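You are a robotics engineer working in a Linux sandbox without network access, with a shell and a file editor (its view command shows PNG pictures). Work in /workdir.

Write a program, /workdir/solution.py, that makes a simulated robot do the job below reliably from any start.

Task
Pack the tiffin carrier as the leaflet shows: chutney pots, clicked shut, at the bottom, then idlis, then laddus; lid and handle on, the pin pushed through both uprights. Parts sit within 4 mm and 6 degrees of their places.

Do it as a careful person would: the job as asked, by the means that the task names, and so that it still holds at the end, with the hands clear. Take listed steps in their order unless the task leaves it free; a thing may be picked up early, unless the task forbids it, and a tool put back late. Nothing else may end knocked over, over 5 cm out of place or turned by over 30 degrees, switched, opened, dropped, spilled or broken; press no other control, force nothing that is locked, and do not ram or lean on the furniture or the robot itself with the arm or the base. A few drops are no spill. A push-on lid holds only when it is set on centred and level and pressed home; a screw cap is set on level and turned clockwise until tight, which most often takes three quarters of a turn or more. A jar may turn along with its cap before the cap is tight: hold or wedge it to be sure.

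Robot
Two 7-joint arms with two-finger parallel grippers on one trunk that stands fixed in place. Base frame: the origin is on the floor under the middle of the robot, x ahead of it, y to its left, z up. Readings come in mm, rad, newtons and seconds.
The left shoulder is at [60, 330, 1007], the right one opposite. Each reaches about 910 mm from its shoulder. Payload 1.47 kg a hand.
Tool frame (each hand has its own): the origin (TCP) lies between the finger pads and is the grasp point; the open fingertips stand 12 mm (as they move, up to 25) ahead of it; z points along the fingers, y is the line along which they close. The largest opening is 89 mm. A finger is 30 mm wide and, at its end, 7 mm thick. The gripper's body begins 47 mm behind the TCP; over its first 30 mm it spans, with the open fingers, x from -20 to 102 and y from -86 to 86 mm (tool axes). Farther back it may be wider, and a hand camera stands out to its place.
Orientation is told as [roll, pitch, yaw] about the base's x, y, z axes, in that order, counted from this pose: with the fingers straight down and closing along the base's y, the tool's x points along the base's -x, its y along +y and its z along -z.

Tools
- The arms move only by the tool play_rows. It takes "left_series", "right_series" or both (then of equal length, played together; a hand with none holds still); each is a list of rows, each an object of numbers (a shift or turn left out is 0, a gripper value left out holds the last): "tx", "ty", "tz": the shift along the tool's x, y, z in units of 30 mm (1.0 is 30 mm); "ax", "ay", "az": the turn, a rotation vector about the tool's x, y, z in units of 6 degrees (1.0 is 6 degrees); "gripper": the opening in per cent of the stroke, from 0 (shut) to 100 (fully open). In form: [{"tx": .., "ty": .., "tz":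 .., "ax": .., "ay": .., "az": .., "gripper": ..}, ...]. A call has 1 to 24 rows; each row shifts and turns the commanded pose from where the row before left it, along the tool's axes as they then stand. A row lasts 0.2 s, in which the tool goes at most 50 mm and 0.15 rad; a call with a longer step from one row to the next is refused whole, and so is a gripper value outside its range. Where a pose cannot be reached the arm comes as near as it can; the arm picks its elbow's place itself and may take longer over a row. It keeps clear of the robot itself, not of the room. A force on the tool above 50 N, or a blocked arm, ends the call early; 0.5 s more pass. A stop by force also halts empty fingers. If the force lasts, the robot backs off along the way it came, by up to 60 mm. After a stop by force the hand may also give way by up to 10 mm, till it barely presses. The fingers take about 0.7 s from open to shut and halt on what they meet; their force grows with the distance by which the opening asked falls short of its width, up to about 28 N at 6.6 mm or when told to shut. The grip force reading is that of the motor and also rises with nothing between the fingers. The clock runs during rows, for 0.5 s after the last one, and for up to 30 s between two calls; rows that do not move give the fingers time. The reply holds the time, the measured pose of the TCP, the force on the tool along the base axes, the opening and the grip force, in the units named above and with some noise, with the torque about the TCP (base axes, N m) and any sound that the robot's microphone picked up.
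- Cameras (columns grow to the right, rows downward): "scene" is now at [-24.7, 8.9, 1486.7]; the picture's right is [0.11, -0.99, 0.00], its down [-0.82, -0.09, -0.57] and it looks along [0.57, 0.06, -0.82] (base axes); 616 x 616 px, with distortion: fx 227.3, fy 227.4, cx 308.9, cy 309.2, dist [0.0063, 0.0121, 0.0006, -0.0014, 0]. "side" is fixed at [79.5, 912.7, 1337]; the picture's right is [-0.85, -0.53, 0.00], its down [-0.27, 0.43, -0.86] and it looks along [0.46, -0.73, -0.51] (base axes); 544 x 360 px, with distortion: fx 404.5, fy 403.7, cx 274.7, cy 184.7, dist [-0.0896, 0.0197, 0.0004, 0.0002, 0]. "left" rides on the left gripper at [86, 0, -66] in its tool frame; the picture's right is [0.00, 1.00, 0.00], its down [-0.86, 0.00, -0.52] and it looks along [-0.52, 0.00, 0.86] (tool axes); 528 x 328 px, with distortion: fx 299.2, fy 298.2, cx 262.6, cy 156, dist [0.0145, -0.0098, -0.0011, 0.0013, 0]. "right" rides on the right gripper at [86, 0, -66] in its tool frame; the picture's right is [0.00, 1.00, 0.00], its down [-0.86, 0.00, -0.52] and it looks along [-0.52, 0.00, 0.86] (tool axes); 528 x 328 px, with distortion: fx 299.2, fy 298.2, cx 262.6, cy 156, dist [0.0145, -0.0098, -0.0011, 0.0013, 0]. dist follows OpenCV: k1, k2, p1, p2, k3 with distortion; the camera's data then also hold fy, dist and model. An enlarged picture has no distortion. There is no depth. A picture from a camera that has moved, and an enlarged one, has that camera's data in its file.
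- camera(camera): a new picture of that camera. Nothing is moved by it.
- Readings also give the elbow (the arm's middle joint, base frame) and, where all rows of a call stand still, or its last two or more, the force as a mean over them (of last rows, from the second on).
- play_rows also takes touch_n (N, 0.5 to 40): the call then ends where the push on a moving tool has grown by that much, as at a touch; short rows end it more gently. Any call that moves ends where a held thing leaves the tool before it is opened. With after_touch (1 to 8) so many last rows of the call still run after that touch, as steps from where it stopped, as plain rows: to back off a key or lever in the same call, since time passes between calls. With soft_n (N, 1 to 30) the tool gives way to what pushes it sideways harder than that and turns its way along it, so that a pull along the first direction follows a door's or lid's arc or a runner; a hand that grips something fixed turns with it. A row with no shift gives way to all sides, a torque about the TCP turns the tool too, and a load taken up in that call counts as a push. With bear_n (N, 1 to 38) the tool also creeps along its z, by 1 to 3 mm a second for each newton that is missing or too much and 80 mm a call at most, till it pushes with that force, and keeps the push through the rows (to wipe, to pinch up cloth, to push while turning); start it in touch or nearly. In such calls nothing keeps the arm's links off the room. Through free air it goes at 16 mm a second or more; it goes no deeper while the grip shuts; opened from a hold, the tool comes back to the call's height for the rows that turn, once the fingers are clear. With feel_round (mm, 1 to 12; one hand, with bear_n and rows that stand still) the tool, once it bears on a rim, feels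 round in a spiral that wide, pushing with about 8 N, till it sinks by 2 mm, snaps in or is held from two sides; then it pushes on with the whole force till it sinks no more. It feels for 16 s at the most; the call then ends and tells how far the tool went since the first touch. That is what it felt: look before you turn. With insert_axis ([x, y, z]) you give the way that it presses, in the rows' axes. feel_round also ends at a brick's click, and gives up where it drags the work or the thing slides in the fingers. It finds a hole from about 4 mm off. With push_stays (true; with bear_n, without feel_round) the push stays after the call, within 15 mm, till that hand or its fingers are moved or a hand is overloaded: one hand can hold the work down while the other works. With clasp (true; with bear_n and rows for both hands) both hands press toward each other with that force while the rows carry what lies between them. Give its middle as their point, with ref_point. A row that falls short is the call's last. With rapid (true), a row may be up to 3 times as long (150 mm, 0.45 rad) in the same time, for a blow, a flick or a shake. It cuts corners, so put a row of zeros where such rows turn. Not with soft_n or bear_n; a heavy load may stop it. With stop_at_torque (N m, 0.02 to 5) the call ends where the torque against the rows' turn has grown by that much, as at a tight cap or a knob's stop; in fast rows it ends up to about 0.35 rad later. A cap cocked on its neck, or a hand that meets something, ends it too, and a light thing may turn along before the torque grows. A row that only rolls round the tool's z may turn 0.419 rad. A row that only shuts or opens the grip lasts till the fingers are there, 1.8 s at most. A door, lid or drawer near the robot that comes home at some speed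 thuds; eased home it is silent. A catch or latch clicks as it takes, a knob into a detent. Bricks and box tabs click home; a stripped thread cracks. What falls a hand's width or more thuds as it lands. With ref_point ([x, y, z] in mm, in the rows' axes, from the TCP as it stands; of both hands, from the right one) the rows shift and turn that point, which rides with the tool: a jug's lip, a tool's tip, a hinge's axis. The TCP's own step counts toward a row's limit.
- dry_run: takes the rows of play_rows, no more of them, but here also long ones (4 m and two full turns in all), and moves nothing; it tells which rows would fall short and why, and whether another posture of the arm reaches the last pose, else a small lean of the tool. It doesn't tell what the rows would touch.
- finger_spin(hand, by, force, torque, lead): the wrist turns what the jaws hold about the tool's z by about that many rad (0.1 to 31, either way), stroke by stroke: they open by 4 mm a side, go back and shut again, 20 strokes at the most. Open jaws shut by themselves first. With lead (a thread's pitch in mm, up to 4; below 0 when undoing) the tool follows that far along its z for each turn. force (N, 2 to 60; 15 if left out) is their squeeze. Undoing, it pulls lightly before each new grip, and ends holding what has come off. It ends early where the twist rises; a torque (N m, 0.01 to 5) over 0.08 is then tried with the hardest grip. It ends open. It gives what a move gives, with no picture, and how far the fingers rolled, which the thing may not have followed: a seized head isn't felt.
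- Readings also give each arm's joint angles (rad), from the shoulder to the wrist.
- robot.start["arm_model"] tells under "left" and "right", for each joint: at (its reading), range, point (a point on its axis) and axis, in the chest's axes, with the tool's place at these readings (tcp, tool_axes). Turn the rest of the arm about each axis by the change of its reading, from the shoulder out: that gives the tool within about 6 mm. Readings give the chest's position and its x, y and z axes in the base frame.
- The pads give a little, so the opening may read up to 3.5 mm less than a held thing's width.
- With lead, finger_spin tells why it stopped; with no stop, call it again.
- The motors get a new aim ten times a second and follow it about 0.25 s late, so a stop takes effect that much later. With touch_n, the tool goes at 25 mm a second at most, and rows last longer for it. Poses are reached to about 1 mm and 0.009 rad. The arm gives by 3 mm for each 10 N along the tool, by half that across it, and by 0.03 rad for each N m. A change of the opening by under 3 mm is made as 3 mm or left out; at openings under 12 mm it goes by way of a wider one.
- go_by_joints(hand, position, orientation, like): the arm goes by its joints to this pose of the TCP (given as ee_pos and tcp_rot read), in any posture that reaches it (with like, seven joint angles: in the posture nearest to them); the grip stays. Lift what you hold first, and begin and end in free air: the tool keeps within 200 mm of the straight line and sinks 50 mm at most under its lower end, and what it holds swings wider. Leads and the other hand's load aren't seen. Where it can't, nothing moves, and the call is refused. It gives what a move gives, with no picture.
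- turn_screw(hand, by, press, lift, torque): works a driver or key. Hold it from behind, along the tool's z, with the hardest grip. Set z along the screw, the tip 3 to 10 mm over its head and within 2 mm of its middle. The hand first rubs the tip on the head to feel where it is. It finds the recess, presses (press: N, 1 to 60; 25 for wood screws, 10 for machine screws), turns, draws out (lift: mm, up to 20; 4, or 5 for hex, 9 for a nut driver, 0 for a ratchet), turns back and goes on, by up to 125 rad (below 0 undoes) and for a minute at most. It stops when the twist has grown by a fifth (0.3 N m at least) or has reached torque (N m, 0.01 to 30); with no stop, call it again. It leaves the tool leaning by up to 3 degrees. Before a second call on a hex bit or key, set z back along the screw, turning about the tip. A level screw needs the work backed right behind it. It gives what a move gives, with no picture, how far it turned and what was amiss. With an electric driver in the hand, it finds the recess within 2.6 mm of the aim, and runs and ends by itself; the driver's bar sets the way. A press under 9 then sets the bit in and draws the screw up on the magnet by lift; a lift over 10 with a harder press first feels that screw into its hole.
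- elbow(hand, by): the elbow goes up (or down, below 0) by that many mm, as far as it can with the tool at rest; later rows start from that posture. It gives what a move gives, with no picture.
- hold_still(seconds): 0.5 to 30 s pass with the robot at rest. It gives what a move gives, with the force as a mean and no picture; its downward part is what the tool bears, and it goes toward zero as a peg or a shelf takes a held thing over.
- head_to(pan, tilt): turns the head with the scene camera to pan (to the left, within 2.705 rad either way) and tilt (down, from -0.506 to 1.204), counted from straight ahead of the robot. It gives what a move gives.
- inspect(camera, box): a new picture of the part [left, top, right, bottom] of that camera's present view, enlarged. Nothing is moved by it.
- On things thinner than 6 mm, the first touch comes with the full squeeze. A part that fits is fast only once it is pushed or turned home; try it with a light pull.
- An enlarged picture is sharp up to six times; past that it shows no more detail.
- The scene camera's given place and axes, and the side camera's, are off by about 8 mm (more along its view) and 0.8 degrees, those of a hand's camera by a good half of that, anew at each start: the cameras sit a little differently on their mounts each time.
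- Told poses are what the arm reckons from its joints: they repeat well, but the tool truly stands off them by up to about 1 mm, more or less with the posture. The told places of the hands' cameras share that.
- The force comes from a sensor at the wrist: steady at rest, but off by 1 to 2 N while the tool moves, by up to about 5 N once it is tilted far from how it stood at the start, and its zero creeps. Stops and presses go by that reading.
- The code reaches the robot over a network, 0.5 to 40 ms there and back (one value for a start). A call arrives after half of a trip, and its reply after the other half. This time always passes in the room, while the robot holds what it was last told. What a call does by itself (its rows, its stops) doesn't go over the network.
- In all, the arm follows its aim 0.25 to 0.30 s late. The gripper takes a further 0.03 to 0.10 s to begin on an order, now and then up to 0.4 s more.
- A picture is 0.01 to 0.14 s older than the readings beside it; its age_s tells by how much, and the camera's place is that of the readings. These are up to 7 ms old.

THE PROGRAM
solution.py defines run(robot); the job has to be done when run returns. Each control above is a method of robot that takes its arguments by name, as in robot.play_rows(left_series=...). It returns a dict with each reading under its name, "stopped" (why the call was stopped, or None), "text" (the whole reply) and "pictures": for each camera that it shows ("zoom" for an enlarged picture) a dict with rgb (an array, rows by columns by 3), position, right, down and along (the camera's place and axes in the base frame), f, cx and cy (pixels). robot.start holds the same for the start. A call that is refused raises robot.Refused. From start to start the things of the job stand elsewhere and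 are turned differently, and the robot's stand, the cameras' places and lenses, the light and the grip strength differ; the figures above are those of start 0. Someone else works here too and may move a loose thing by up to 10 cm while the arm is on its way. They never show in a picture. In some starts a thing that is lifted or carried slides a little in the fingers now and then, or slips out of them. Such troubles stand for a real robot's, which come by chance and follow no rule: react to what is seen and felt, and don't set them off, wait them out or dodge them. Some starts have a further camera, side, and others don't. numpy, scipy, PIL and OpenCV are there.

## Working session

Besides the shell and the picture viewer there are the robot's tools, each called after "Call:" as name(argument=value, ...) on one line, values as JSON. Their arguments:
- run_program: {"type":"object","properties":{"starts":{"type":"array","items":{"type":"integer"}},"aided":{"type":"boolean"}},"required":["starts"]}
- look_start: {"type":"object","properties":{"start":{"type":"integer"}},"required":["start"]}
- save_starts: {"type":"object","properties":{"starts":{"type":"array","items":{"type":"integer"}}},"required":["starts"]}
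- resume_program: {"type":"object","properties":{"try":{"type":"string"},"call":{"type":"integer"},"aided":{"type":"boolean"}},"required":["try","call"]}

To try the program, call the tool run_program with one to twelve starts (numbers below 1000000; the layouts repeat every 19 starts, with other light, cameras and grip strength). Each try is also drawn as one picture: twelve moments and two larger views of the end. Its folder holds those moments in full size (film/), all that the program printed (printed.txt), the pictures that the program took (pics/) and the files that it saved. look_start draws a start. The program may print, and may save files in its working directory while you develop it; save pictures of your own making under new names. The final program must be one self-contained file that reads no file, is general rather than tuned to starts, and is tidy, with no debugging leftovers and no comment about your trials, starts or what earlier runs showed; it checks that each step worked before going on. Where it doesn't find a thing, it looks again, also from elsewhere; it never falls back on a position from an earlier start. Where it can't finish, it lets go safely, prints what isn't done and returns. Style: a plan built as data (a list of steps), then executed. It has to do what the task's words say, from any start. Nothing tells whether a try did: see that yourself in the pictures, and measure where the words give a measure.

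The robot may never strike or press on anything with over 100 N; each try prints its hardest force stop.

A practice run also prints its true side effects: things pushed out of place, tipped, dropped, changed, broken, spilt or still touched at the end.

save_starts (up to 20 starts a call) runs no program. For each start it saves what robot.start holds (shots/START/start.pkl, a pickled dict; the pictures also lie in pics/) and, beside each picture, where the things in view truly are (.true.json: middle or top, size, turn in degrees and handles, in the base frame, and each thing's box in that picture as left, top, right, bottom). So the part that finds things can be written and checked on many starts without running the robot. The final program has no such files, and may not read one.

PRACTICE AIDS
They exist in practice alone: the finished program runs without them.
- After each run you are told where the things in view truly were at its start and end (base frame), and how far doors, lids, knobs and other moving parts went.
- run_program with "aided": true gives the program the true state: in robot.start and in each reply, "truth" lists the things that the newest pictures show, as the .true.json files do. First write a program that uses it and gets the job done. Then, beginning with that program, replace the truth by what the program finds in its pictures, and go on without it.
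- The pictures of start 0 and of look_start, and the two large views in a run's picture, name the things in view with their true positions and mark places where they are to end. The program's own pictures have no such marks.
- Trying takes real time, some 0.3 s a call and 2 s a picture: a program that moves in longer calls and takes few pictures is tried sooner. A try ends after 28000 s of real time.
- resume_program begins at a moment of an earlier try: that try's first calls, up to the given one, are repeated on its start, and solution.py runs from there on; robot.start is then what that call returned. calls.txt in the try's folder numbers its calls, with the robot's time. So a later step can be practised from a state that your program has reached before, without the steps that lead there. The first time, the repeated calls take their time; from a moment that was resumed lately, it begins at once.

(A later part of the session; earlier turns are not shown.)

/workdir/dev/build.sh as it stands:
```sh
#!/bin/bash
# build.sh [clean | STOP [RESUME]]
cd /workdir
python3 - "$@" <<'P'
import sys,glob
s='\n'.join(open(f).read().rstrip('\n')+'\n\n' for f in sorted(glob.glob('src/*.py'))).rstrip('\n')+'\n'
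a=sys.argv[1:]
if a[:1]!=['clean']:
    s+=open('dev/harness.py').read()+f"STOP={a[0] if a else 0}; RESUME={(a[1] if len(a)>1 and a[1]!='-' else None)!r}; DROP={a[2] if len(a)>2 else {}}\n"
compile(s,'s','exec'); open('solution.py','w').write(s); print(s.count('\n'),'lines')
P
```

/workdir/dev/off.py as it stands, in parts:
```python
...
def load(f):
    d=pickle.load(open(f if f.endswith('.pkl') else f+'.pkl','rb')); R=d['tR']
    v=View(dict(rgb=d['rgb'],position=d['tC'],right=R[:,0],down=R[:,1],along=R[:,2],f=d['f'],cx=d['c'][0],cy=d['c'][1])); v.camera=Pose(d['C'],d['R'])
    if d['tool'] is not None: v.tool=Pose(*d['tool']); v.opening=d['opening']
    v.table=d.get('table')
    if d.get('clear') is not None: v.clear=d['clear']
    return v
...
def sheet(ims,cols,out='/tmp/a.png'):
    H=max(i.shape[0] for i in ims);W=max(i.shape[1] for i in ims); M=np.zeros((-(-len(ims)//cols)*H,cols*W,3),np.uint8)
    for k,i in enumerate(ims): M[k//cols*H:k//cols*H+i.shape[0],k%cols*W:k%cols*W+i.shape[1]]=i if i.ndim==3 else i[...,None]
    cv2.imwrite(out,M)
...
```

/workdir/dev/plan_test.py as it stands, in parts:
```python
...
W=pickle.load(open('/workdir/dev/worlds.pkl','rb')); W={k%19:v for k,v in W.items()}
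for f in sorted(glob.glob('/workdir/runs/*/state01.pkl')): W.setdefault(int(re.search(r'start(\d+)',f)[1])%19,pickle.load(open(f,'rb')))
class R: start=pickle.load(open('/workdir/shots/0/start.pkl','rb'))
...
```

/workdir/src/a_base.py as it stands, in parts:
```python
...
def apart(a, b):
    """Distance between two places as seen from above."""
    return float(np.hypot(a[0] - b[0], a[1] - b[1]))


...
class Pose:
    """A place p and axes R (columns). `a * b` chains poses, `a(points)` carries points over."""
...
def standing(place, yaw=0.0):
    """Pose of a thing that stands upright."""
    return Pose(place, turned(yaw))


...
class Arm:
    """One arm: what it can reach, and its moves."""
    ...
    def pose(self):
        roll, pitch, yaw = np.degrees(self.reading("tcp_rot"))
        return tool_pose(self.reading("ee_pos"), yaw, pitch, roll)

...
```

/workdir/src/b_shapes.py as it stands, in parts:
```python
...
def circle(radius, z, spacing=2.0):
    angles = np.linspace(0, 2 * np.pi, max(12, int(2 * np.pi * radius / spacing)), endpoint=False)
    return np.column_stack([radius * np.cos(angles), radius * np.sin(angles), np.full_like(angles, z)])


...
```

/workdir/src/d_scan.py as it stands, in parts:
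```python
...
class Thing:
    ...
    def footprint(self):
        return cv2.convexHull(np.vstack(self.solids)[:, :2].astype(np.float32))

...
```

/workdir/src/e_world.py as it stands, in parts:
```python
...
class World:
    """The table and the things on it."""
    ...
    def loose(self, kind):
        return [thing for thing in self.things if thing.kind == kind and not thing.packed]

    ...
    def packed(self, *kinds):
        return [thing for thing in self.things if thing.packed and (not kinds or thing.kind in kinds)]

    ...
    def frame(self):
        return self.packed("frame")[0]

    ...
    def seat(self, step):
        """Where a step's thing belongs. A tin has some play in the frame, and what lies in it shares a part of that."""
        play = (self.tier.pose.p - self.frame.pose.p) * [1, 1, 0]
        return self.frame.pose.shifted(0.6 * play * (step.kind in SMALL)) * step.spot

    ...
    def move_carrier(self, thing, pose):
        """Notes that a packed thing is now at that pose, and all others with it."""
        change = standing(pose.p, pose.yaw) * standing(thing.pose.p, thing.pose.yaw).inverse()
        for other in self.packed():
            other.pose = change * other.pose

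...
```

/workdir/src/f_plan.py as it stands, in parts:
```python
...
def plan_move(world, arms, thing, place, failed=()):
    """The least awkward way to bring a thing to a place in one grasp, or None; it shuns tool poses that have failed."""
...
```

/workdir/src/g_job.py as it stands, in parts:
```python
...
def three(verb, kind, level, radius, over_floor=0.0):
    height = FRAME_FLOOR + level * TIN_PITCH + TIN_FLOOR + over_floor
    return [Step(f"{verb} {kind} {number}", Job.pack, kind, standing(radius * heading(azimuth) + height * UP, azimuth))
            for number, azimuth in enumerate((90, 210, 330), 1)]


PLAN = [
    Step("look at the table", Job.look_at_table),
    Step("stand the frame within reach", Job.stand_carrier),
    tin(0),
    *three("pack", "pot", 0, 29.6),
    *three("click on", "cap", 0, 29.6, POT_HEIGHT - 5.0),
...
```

```bash
cd /workdir; cat src/a_base.py
```

```text
"""Packs a tiffin carrier as its leaflet shows.

The head camera surveys the table, the hand cameras (calibrated on the table's speckle) measure
each part, and a list of steps is carried out, each checked by sight and by touch.
Units are mm, degrees and newtons, in the robot's base frame unless something else is said.
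"""
import collections
import contextlib
import copy
import functools
import itertools
from dataclasses import dataclass, field

import cv2
import numpy as np
from scipy.optimize import least_squares
from scipy.spatial.transform import Rotation


class Trouble(Exception):
    """A step did not go as it should."""


FAULTS = (Trouble, ValueError, IndexError, cv2.error)       # the others arise where a picture shows too little


# ---------------------------------------------------------------- geometry

UP = np.array([0.0, 0.0, 1.0])
FINGERS_DOWN = np.diag([-1.0, 1.0, -1.0])


def wrap(angle, period=360.0):
    return (angle + period / 2) % period - period / 2


def heading(angle):
    return np.array([np.cos(np.radians(angle)), np.sin(np.radians(angle)), 0.0])


def bearing(vector):
    return np.degrees(np.arctan2(vector[1], vector[0]))


def unit(vector):
    return vector / np.linalg.norm(vector, axis=-1, keepdims=True)


def apart(a, b):
    """Distance between two places as seen from above."""
    return float(np.hypot(a[0] - b[0], a[1] - b[1]))


def turned(yaw=0.0, pitch=0.0, roll=0.0):
    return Rotation.from_euler("xyz", [roll, pitch, yaw], degrees=True).as_matrix()


@dataclass
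class Pose:
    """A place p and axes R (columns). `a * b` chains poses, `a(points)` carries points over."""
    p: np.ndarray
    R: np.ndarray = field(default_factory=lambda: np.eye(3))

    def __post_init__(self):
        self.p = np.array(self.p, float)

    def __mul__(self, other):
        return Pose(self.p + self.R @ other.p, self.R @ other.R)

    def __call__(self, points):
        return self.p + np.asarray(points, float) @ self.R.T

    def inverse(self):
        back = np.linalg.inv(self.R)
        return Pose(-back @ self.p, back)

    def shifted(self, by):
        return Pose(self.p + by, self.R)

    def raised(self, by):
        return self.shifted(by * UP)

    def toward(self, other, share):
        turn = Rotation.from_matrix(self.R.T @ other.R).as_rotvec()
        return Pose(self.p + share * (other.p - self.p), self.R @ Rotation.from_rotvec(share * turn).as_matrix())

    def angle_to(self, other):
        return np.degrees(Rotation.from_matrix(self.R.T @ other.R).magnitude())

    @property
    def yaw(self):
        return bearing(self.R[:, 0])

    @property
    def tilt(self):
        return np.degrees(np.arccos(min(1.0, abs(self.R[2, 2]))))


def standing(place, yaw=0.0):
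    """Pose of a thing that stands upright."""
    return Pose(place, turned(yaw))


def tool_pose(place, yaw, lean=0.0, roll=0.0):
    """Fingers down and turned by yaw; a positive lean lifts the hand camera."""
    return Pose(place, turned(yaw, lean, roll) @ FINGERS_DOWN)


def tool_angles(pose):
    """Yaw, lean and roll of a tool pose."""
    return Rotation.from_matrix(pose.R @ FINGERS_DOWN).as_euler("xyz", degrees=True)[::-1]


# ---------------------------------------------------------------- the hand and the arm

STROKE = 88.9
GAZE = np.array([-0.517, 0.0, 0.856]) / np.hypot(0.517, 0.856)
LENS = Pose([86.25, 0.0, -65.5], np.column_stack([[0, 1, 0], np.cross(GAZE, [0, 1, 0]), GAZE]))   # in the tool frame
UPPER_ARM, FOREARM, FOREARM_CRANK = 297.7, 351.2, 12.75
WRIST_BACK, WRIST_SIDE, WRIST_BULGE = 247.0, 76.0, 115.0
ELBOW_OUT, ELBOW_IN = 75.0, 180.0              # how far it may stand outward of the shoulder, and how near the trunk's axis
ELBOW_BULGES = ((0.0, 125.0), (100.0, 62.0))   # balls along the elbow's axis that have to clear the wall: offset, radius
LIFT = 55.0                                    # every grasp is entered and left by this much of straight way


def tip_ahead(opening):
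    """How far the fingertips stand ahead of the TCP; the fingers swing on 55 mm links."""
    return np.sqrt(55.0 ** 2 - (opening / 2 - 9.0) ** 2) - 30.0


def viewpoint(target, distance, yaw, lean):
    """The tool pose whose camera looks at target from that distance."""
    pose = tool_pose(target, yaw, lean)
    return pose.shifted(-pose.R @ LENS([0, 0, distance]))


def per_cent(opening):
    return float(np.clip(100.0 * opening / STROKE, 0, 100))


def gently(rows):
    """The shares of a way at which its rows end, with shorter rows at the start and at the end."""
    count = max(1, int(np.ceil(rows)))
    steps = np.ones(count) if count < 2 else np.array([0.4, 0.8] + [1.0] * (count - 2) + [0.8, 0.4])
    return np.cumsum(steps) / steps.sum()


def split(start, goal):
    """The fewest rows that lead from one pose to another."""
    count = 1 + int(max(np.linalg.norm(goal.p - start.p) / 49.0, goal.angle_to(start) / 8.5))
    return [start.toward(goal, row / count) for row in range(1, count + 1)]


class Arm:
    """One arm: what it can reach, and its moves."""

    def __init__(self, robot, readings, side):
        self.robot, self.readings, self.side = robot, readings, side
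        model = robot.start["arm_model"][side]
        chest = Pose(readings["chest position"], np.array(readings["chest axes"]).T)
        self.joints = list(zip(model["at"], chest(model["point"]), unit(np.array(model["axis"]) @ chest.R.T)))
        self.tool, self.limits = chest * Pose(model["tcp"], np.array(model["tool_axes"]).T), np.array(model["range"])
        self.shoulder = chest(model["point"][1])
        self.sense = np.sign(model["axis"][6][2])
        self.aim = self.pose
        self.snapped = False                   # a snap has been heard since this was last reset
        self.ledge = np.array([-np.inf, 0.0])  # y and z of the top edge of the wall on the right, once it has been seen

    def reading(self, name):
        return np.array(self.readings[f"{self.side}_{name}"], float)

    @property
    def pose(self):
        roll, pitch, yaw = np.degrees(self.reading("tcp_rot"))
        return tool_pose(self.reading("ee_pos"), yaw, pitch, roll)

    @property
    def width(self):
        return float(self.reading("width"))

    @property
    def squeeze(self):
        return float(self.reading("gripper_force"))

    def twist(self, pose):
        """The tool's yaw counted from the middle of the last joint's range."""
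        return wrap(tool_angles(pose)[0] - bearing(pose.p - self.shoulder) - 180.0)

    def slack(self, pose, twist_limit=158.0):
        """How easily the arm reaches a pose with its elbow up: below 0 it does not."""
        z = pose.R[:, 2]
        hub = pose.p - WRIST_BACK * z - self.shoulder
        out = unit(hub * [1, 1, 0])
        ahead = unit(out - (out @ z) * z)
        wrist = hub - WRIST_SIDE * ahead
        span = np.linalg.norm(wrist)
        stretch = UPPER_ARM + FOREARM - span - 8.0
        fold = span - 175.0
        if min(stretch, fold) < 0:
            return min(stretch, fold)
        corner = np.arccos((span ** 2 + FOREARM ** 2 - UPPER_ARM ** 2) / (2 * span * FOREARM))
        slope = np.arcsin(wrist[2] / span) - corner - np.radians(FOREARM_CRANK)
        forearm = np.cos(slope) * out + np.sin(slope) * UP
        bend = np.degrees(np.arctan2(forearm @ ahead, forearm @ z))
        skew = np.degrees(np.arctan2(forearm @ np.cross(z, ahead), abs(forearm @ ahead) + 0.2))
        last = np.degrees(np.arctan2(pose.R[:, 0] @ np.cross(z, ahead), pose.R[:, 0] @ ahead))
        return min(stretch, fold, 2 * (bend - 8.0), 2 * (45.0 - abs(skew)), 2 * (twist_limit - abs(last) - 0.5 * abs(skew)))

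    def within_reach(self, pose):
        """The pose, drawn toward the shoulder as far as the arm's length demands."""
        inward = unit((self.shoulder - pose.p) * [1, 1, 0])
        drawn = (pose.shifted(by * inward) for by in range(0, 120, 3))
        return next((nearer for nearer in drawn if self.slack(nearer, np.inf) > 2.0), pose)

    def swung(self, pose, axis, angle):
        """The pose, turned about an axis through the shoulder."""
        turn = Rotation.from_rotvec(angle * axis, degrees=True).as_matrix()
        return Pose(self.shoulder, turn) * pose.shifted(-self.shoulder)

    def between(self, start, goal, speed, twist):
        """Rows along the straight way, gentle at both ends, that turn the last joint by that twist."""
        first, last = tool_angles(start), tool_angles(goal)
        swing = wrap(bearing(goal.p - self.shoulder) - bearing(start.p - self.shoulder))
        change = np.array([twist + swing, last[1] - first[1], last[2] - first[2]])
        rows = max(np.linalg.norm(goal.p - start.p) / (0.2 * speed), np.linalg.norm(change) / min(7.5, speed / 18.0))
        return [tool_pose(start.p + s * (goal.p - start.p), *(first + s * change)) for s in gently(rows)]

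    def route(self, *goals, speed=200.0):
        """Rows that lead from goal to goal in straight lines."""
        joint = self.sense * np.degrees(self.reading("joint angles")[6])
        rows, twist = [self.aim], joint + wrap(self.twist(self.aim) - joint)
        for goal in goals:
            change = self.twist(goal) - twist
            change = wrap(change) if abs(wrap(change)) < 15.0 else change
            rows += self.between(rows[-1], goal, speed, change)
            twist += change
        return rows[1:]

    def reachable_route(self, *goals):
        """Rows that lead from goal to goal, drawn toward the shoulder where the arm is too short for the straight way."""
        stops = [goal for before, goal in zip([self.aim, *goals], goals)
                 if np.linalg.norm(goal.p - before.p) > 1.0 or goal.angle_to(before) > 1.0]
        return [self.within_reach(row) for row in self.route(*stops)[:-1]] + [goals[-1]] * bool(stops)

    def call(self, control, **arguments):
        try:
            reply = getattr(self.robot, control)(**arguments)
        except self.robot.Refused as refusal:
            raise Trouble(f"{control} was refused: {refusal}") from refusal
        self.readings.update(reply)
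        self.snapped |= "snap" in reply["text"]
        return reply

    def play(self, rows, **options):
        return self.call("play_rows", **{f"{self.side}_series": rows}, **options)

    def follow(self, poses, opening=None, **options):
        """Goes through the poses, one a row unless that is too long. Returns why it stopped early, or None."""
        while poses:
            poses = [row for before, after in zip([self.aim] + poses, poses) for row in split(before, after)]
            batch, rows = poses[:24], []
            for before, after in zip([self.aim] + batch, batch):
                step = before.inverse() * after
                turn = Rotation.from_matrix(step.R).as_rotvec(degrees=True)
                values = map(float, [*(step.p / 30.0), *(turn / 6.0)])
                rows.append(dict(zip(("tx", "ty", "tz", "ax", "ay", "az"), values)))
            if opening is not None:
                rows[0]["gripper"], opening = per_cent(opening), None
            stopped = self.play(rows, **options)["stopped"]
            goal, now = batch[-1], self.pose
            off, askew = np.linalg.norm(now.p - goal.p), now.angle_to(goal)
            self.aim = now if stopped or off > 2.0 or askew > 1.0 else goal.toward(now, 0.3)
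            if stopped and "left the tool" in stopped and self.squeeze > 0.7 and self.width > 2.0:
                poses = poses[1 + int(np.argmin([np.linalg.norm(p.p - now.p) + 5 * p.angle_to(now) for p in batch])):]
            elif stopped or off > 8.0 or askew > 3.0:
                return stopped or "the arm fell short"
            else:
                poses = poses[24:]
        return None

    def drive(self, poses, opening=None):
        """A move that is expected to meet nothing."""
        stopped = self.follow(poses, opening)
        if stopped:
            raise Trouble(f"the {self.side} hand was stopped on its way: {stopped}")

    def go(self, *goals, speed=200.0, opening=None):
        self.drive(self.route(*goals, speed=speed), opening)

    def roam(self, *goals, opening=None):
        """Goes from goal to goal through free air, minding its reach and its elbow."""
        self.tuck(*goals, goals[-1].raised(-LIFT))
        self.drive(self.reachable_route(*goals) or [goals[-1]] * (opening is not None), opening)

    def settle(self, goal):
        """Goes to a pose nearby, as exactly as the arm can."""
        for _ in range(2):
            if np.linalg.norm(self.aim.p - goal.p) > 0.6 or self.aim.angle_to(goal) > 0.3:
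                self.go(goal, speed=60.0)

    def feel(self, goal, force=4.0, beyond=0.0, via=()):
        """Goes to a pose, and that far beyond it, till it touches. Returns how far short of it it stayed."""
        stretch = goal.p - [self.aim, *via][-1].p
        way = unit(stretch)
        near = goal.shifted(-way * min(5.0, 0.8 * np.linalg.norm(stretch)))
        last = [near.shifted(s * (goal.p + beyond * way - near.p)) for s in np.linspace(0, 1, 4 + int(beyond / 1.5))[1:]]
        stopped = self.follow(self.route(*via, near, speed=60.0) + last, touch_n=force)
        if stopped and "as much as was asked" not in stopped:
            raise Trouble(f"the {self.side} hand was stopped: {stopped}")
        return float((goal.p - self.pose.p) @ way)

    def strain(self, by, rows=2):
        """Shifts the commanded pose of a tool that bears on something."""
        step = self.aim.R.T @ by / (30.0 * rows)
        self.play([dict(zip(("tx", "ty", "tz"), map(float, step)))] * rows + [{}] * 2)

    def press(self, limit):
        """Bears straight down till something snaps, with about that force at most."""
        start, free = self.pose.p[2], self.reading("force")
        downward = 0.5 * unit((self.shoulder - self.pose.p) * [1, 1, 0]) - UP      # a pushing arm spreads outward
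        strained, force = np.zeros(3), np.zeros(3)
        while not self.snapped and force[2] < limit and start - self.pose.p[2] < 4.5 and strained[2] > -35.0:
            step = (5.0 if force[2] < 9.0 else 2.0) * downward + 0.5 * force * [1, 1, 0]
            self.strain(step)
            strained, force = strained + step, self.reading("force") - free
        self.strain(-strained - max(start - self.pose.p[2] - 1.0, 0.0) * UP, 5)
        self.aim = self.pose

    def swing_up(self, height):
        """Lifts the whole arm about its shoulder, and a little outward, till the tool is that high."""
        rows = [self.aim]
        while rows[-1].p[2] < height:
            across = unit(np.cross(rows[-1].p - self.shoulder, UP))
            outward = np.sign(self.shoulder[1]) * (len(rows) < 5) * UP
            rows.append(self.swung(rows[-1], across + outward, 1.5))
        self.drive(rows[1:])

    def chain(self, angles):
        """At these joint angles: the elbow's place, the tool's pose, and how each joint moves the tool (m, rad)."""
        link, lines = Pose([0, 0, 0]), []
        for angle, (at, point, axis) in zip(angles, self.joints):
            lines.append((link(point), link.R @ axis))
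            turn = Rotation.from_rotvec(axis * (angle - at)).as_matrix()
            link = link * Pose(point - turn @ point, turn)
        (points, axes), tool = np.moveaxis(lines, 1, 0), link * self.tool
        return points[3], tool, np.vstack([np.cross(axes, tool.p - points).T / 1000.0, axes.T])

    def solved(self, angles, pose):
        """The joint angles nearest to these that put the tool at a pose nearby, as the arm itself picks them."""
        for _ in range(2):
            _, tool, rates = self.chain(angles)
            miss = [*((pose.p - tool.p) / 1000.0), *Rotation.from_matrix(pose.R @ tool.R.T).as_rotvec()]
            angles = angles + np.clip(np.linalg.pinv(rates) @ miss, -0.3, 0.3)
        return angles

    def elbow_room(self, angles, rows):
        """The least room (mm) left to the elbow and the joints while the tool goes through the rows."""
        room = np.inf
        for row in rows:
            angles = self.solved(angles, row)
            elbow, _, rates = self.chain(angles)
            outward, to_wall = np.sign(self.shoulder[1]) * (elbow[1] - self.shoulder[1]), -np.sign(rates[4, 3]) * rates[3:, 3]
            room = min(room, ELBOW_OUT - outward, apart(elbow, [0, 0]) - ELBOW_IN, 100.0 * (1.3 - abs(angles[2])),
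                       300.0 * np.min([angles - self.limits[:, 0], self.limits[:, 1] - angles]) - 10.0,
                       *(np.linalg.norm(np.maximum((elbow + offset * to_wall)[1:] - self.ledge, 0)) - radius
                         for offset, radius in ELBOW_BULGES))
        return room

    def swivels(self):
        """Joint angles that leave the tool where it is, with the elbow swung further and further either way."""
        start = self.reading("joint angles")
        _, tool, rates = self.chain(start)
        for sense in (-1, 1):
            angles, idle = start, sense * np.linalg.svd(rates)[2][-1]
            for _ in range(14):
                angles = self.solved(angles + 0.12 * idle, tool)
                onward = np.linalg.svd(self.chain(angles)[2])[2][-1]
                idle = np.sign(onward @ idle) * onward
                yield angles

    def tuck(self, *goals):
        """Swings the elbow beforehand where it would run out of room on the way to these goals."""
        rows = [self.aim, *self.reachable_route(*goals)]
        room = self.elbow_room(self.reading("joint angles"), rows)
        if room > 0 or max(self.elbow_room(angles, rows) for angles in self.swivels()) < room + 10.0:
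            return
        self.go(self.within_reach(self.aim.raised(25.0)))
        rows = [self.aim, *self.reachable_route(*goals)]
        best = max(self.swivels(), key=lambda angles: self.elbow_room(angles, rows))
        with contextlib.suppress(Trouble):
            self.call("go_by_joints", hand=self.side, position=self.reading("ee_pos").tolist(),
                      orientation=self.reading("tcp_rot").tolist(), like=best.tolist())
        self.aim = self.pose

    def grip(self, opening, wait=0):
        self.play([{"gripper": per_cent(opening)}] + [{}] * wait)

    def rest(self):
        """Lets the arm come to rest. Returns the mean force on the tool."""
        self.call("hold_still", seconds=0.5)
        return self.reading("force")
```

```bash
cd /workdir; cat > /tmp/p4.py <<'E'
exec(open('/workdir/dev/off.py').read())
import time
run='/workdir/runs/054_start118'
K=pickle.load(open(run+'/kin.pkl','rb'))
class R: start=K['start']
arms=[Arm(R,dict(R.start),s) for s in('left','right')]
def world(k):
    d=pickle.load(open(run+'/state%02d.pkl'%k,'rb')); w=World(d['top']); w.things=[Thing(a,Pose(p,M),b) for a,p,M,b in d['things']]; return w
for k in (3,6):
  for x in (650,665,680,700):
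    row=[]
    for yaw in (-130,-110,-90,-70,-50,90):
        w=world(k); step=PLAN[k]; w.things=w.packed(); w.move_carrier(w.frame,standing([x,-5,w.z],yaw))
        t=Thing(step.kind,standing([500,60,w.z])); w.things.append(t)
        m=plan_move(w,arms,t,w.seat(step)); row.append(m and (m.arm.side[0],round(float(m.cost))))
    print(step.name,x,row,flush=True)
E
time python3 /tmp/p4.py
```

```text
pack pot 1 650 [('r', 5), ('r', 5), ('r', 5), ('r', 10), ('l', 10), ('l', 3)]
pack pot 1 665 [None, None, None, None, None, ('l', 3)]
pack pot 1 680 [None, None, None, None, None, ('l', 4)]
pack pot 1 700 [None, None, None, None, None, ('r', 5)]
click on cap 1 650 [('r', 9), ('r', 9), ('r', 9), ('l', 8), ('l', 8), ('l', 7)]
click on cap 1 665 [None, None, None, None, None, ('l', 7)]
click on cap 1 680 [None, None, None, None, None, ('l', 7)]
click on cap 1 700 [None, None, None, None, None, ('l', 8)]
real	1m44.239s
user	1m44.288s
sys	0m0.116s
```

```bash
cd /workdir; cat > /tmp/p5.py <<'E'
exec(open('/workdir/dev/off.py').read())
ims=[]
for run in ('054_start118','053_start108','050_start58','054_start116'):
    run='/workdir/runs/'+run
    d=pickle.load(open(run+'/state01.pkl','rb')); w=World(d['top']); w.things=[Thing(a,Pose(p,M),b) for a,p,M,b in d['things']]
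    d2=pickle.load(open(run+'/state02.pkl','rb')); end=[p for a,p,M,b in d2['things'] if a=='frame'][0]
    im=np.full((480,800,3),255,np.uint8); px=lambda P:np.int32(np.stack([(600-np.array(P)[...,1])*.66,(1000-np.array(P)[...,0])*.66],-1))
    cv2.polylines(im,[px(w.top)],True,(0,150,0))
    for t in w.things: cv2.polylines(im,[px(t.footprint[:,0])],True,(0,0,0)); cv2.putText(im,t.kind,tuple(int(a) for a in px(t.pose.p)-[12,0]),0,.35,(200,0,0))
    cv2.circle(im,tuple(int(a) for a in px(end)),int(64*.66),(0,0,255))
    for s in (330,-330):
        for r in (620,680): cv2.circle(im,tuple(int(a) for a in px([60,s])),int(r*.66),(200,200,200))
    ims.append(im)
sheet(ims,2)
E
python3 /tmp/p5.py
```

```text
(no output)
```

View /tmp/a.png

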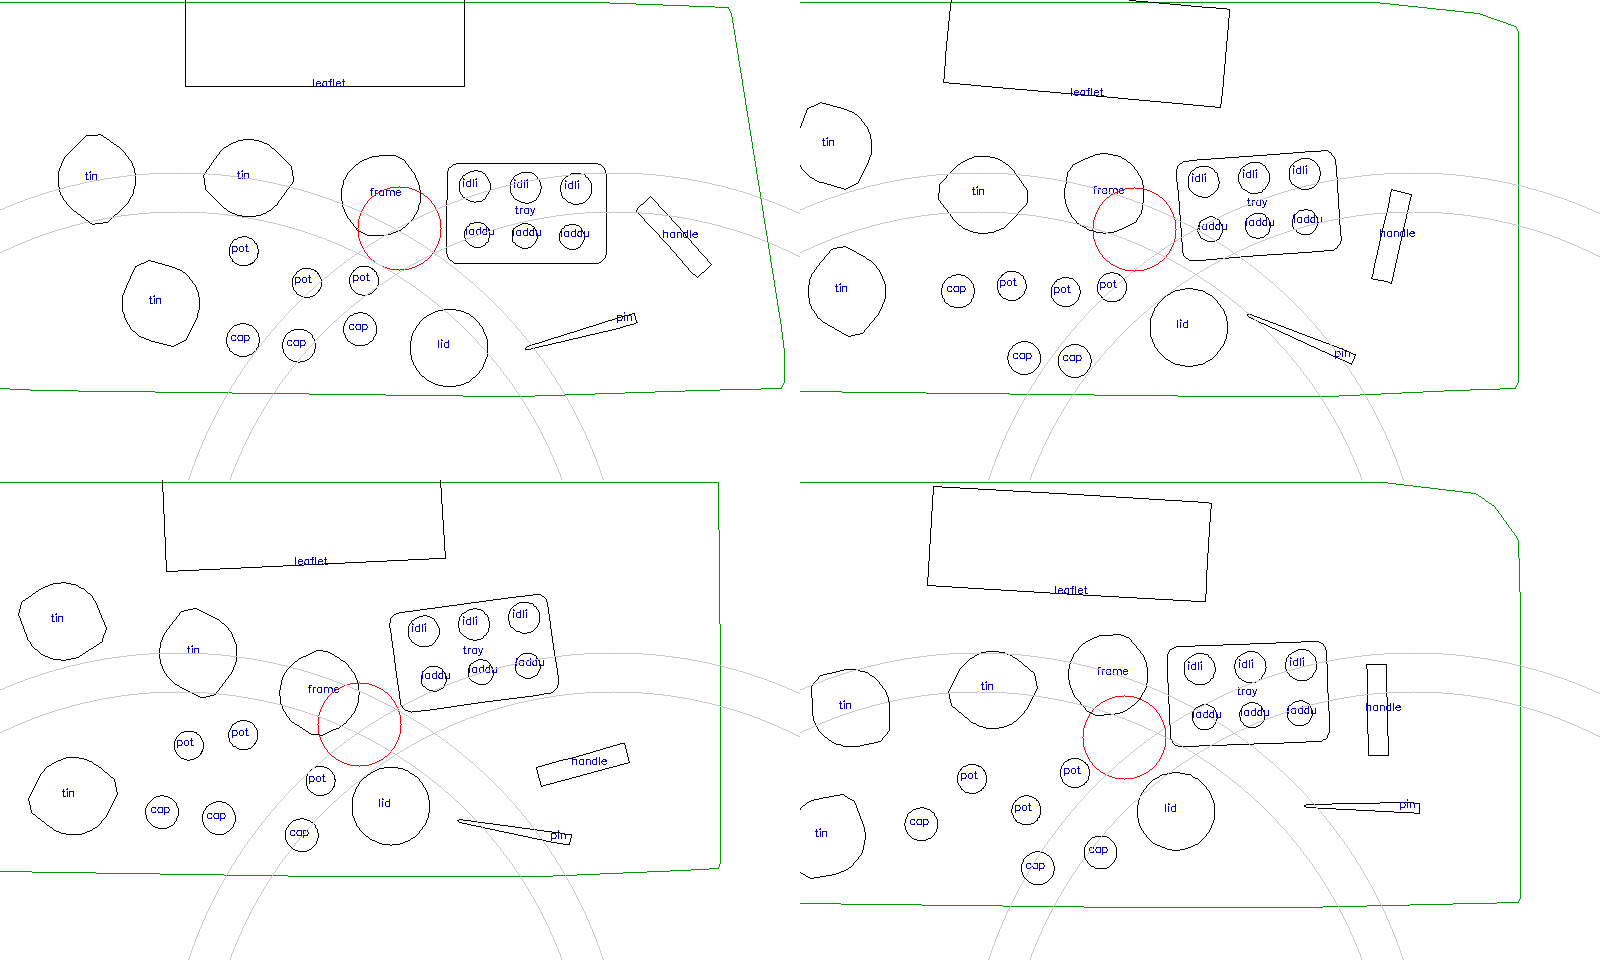

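```bash
cd /workdir; cat > /tmp/p6.py <<'E'
exec(open('/workdir/dev/off.py').read())
import sys
runs=sys.argv[1:]
for run in runs:
    run='/workdir/runs/'+run
    K=pickle.load(open(run+'/kin.pkl','rb'))
    class R: start=K['start']
    arms=[Arm(R,dict(R.start),s) for s in('left','right')]
    out=[]
    for k in (3,):
        for order in ((0,1),(1,0)):
            d=pickle.load(open(run+'/state%02d.pkl'%k,'rb')); w=World(d['top']); w.things=[Thing(a,Pose(p,M),b) for a,p,M,b in d['things']]; row=[]
            for j in order:
                step=PLAN[k+j]; seat=w.seat(step)
                m=next(filter(None,(plan_move(w,arms,t,seat) for t in sorted(w.loose(step.kind),key=lambda t:apart(t.pose.p,seat.p)))),None)
                row.append(m and (m.arm.side[0],round(float(m.cost)),round(float(m.grasp.tilt))))
                if m: m.thing.pose,m.thing.packed=seat,True
            out.append(row)
    print(run[-3:],w.frame.pose.p[:2].round(),*out,flush=True)
E
(python3 /tmp/p6.py 054_start118 053_start108 050_start58 054_start116 054_start122 053_start99 > /tmp/o1 &  python3 /tmp/p6.py 054_start114 054_start117 054_start119 054_start123 053_start105 053_start106 053_start94 > /tmp/o2; wait); cat /tmp/o1 /tmp/o2
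```

```text
118 [655.  -5.] [None, ('r', 9, 12)] [('r', 9, 12), None]
108 [652.  94.] [('l', 4, 0), ('l', 8, 8)] [('l', 7, 8), ('l', 4, 0)]
t58 [629.  55.] [('l', 4, 0), ('l', 9, 8)] [('l', 8, 8), ('l', 5, 0)]
116 [610. 108.] [('l', 4, 0), ('l', 8, 8)] [('l', 7, 8), ('l', 4, 0)]
122 [547. 140.] [('l', 3, 0), ('l', 11, 8)] [('l', 10, 8), ('l', 4, 0)]
114 [592.  41.] [('l', 3, 0), ('l', 8, 8)] [('l', 7, 8), ('l', 4, 0)]
117 [491. 127.] [('l', 4, 0), ('l', 8, 12)] [('l', 6, 12), ('l', 4, 0)]
119 [586.  -0.] [('l', 3, 0), ('l', 8, 8)] [('l', 7, 12), ('l', 4, 0)]
123 [617.  38.] [('l', 4, 0), ('l', 9, 12)] [('l', 7, 12), ('l', 4, 0)]
105 [603.  25.] [('l', 4, 0), ('l', 8, 8)] [('l', 7, 8), ('l', 4, 0)]
106 [601.  -5.] [('l', 5, 4), ('l', 8, 8)] [('l', 7, 8), ('l', 5, 0)]
t94 [518.  62.] [('l', 3, 0), ('l', 7, 8)] [('l', 6, 8), ('l', 4, 0)]Traceback (most recent call last):
  File "/tmp/p6.py", line 6, in <module>
    K=pickle.load(open(run+'/kin.pkl','rb'))
                  ~~~~^^^^^^^^^^^^^^^^^^^^^
FileNotFoundError: [Errno 2] No such file or directory: '/workdir/runs/053_start99/kin.pkl'
```

```bash
cd /workdir; sed -i 's/enumerate((90, 210, 330), 1)/enumerate((210, 90, 330), 1)/' src/g_job.py; grep -n "enumerate((2" src/g_job.py; dev/build.sh 20 /workdir/runs/054_start119/state19.pkl "{'lost':(442,-288,994)}"
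```

```text
657:            for number, azimuth in enumerate((210, 90, 330), 1)]
2557 lines
```

Call:
resume_program(try="054_start119", call=587, aided=true)

```text
start 119: the program ran to its end; ended at 1004 s after 42 calls; force stops 0; side effects: none; picture: runs/061_start119/film.png
truly, at the start (base frame, mm): tiffin carrier frame middle [625.0, 24.0, 830.0], turned -72.0 degrees; tiffin tin middle [587.0, 258.0, 764.0], turned -83.0 degrees; tiffin tin middle [604.0, 440.0, 764.0], turned -54.0 degrees; tiffin tin middle [420.0, 398.0, 764.0], turned -107.0 degrees; green chutney pot middle [478.0, 219.0, 755.0], turned -83.0 degrees; small idli middle [626.0, -140.0, 755.0], turned -72.0 degrees; boondi laddu middle [558.0, -167.0, 761.0], turned -72.0 degrees; green chutney pot middle [498.0, 117.0, 755.0], turned -34.0 degrees; small idli middle [650.0, -213.0, 755.0], turned -72.0 degrees; boondi laddu middle [581.0, -236.0, 761.0], turned -72.0 degrees; green chutney pot middle [444.0, 41.0, 755.0], turned -101.0 degrees; small idli middle [674.0, -286.0, 755.0], turned -72.0 degrees; boondi laddu middle [604.0, -304.0, 761.0], turned -72.0 degrees; tiffin lid middle [417.0, -88.0, 749.0], turned -11.0 degrees; tiffin handle middle [442.0, -288.0, 769.0], turned -99.0 degrees; tiffin locking pin middle [372.0, -271.0, 756.0], turned -179.0 degrees
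truly, at the end (base frame, mm): tiffin carrier frame middle [585.0, -2.0, 830.0], turned -90.0 degrees; tiffin tin middle [587.0, -2.0, 768.0], turned 90.0 degrees; tiffin tin middle [585.0, -2.0, 856.0], turned 89.0 degrees; tiffin tin middle [586.0, -2.0, 812.0], turned 90.0 degrees; tiffin lid middle [586.0, -1.0, 884.0], turned 19.0 degrees; tiffin handle middle [586.0, -1.0, 923.0], turned 90.0 degrees; tiffin locking pin middle [372.0, -271.0, 756.0], turned -179.0 degrees; leaflet middle [875.0, 44.0, 873.0], turned -89.0 degrees; blue snack platter middle [617.0, -224.0, 744.0], turned -72.0 degrees; pin rest middle [372.0, -272.0, 749.0], turned -86.0 degrees
[]
```

```bash
cd /workdir; dev/build.sh 0; df -h /workdir | tail -1
```

```text
2557 lines
/dev/vda        252G   17G   65G  21% /
```

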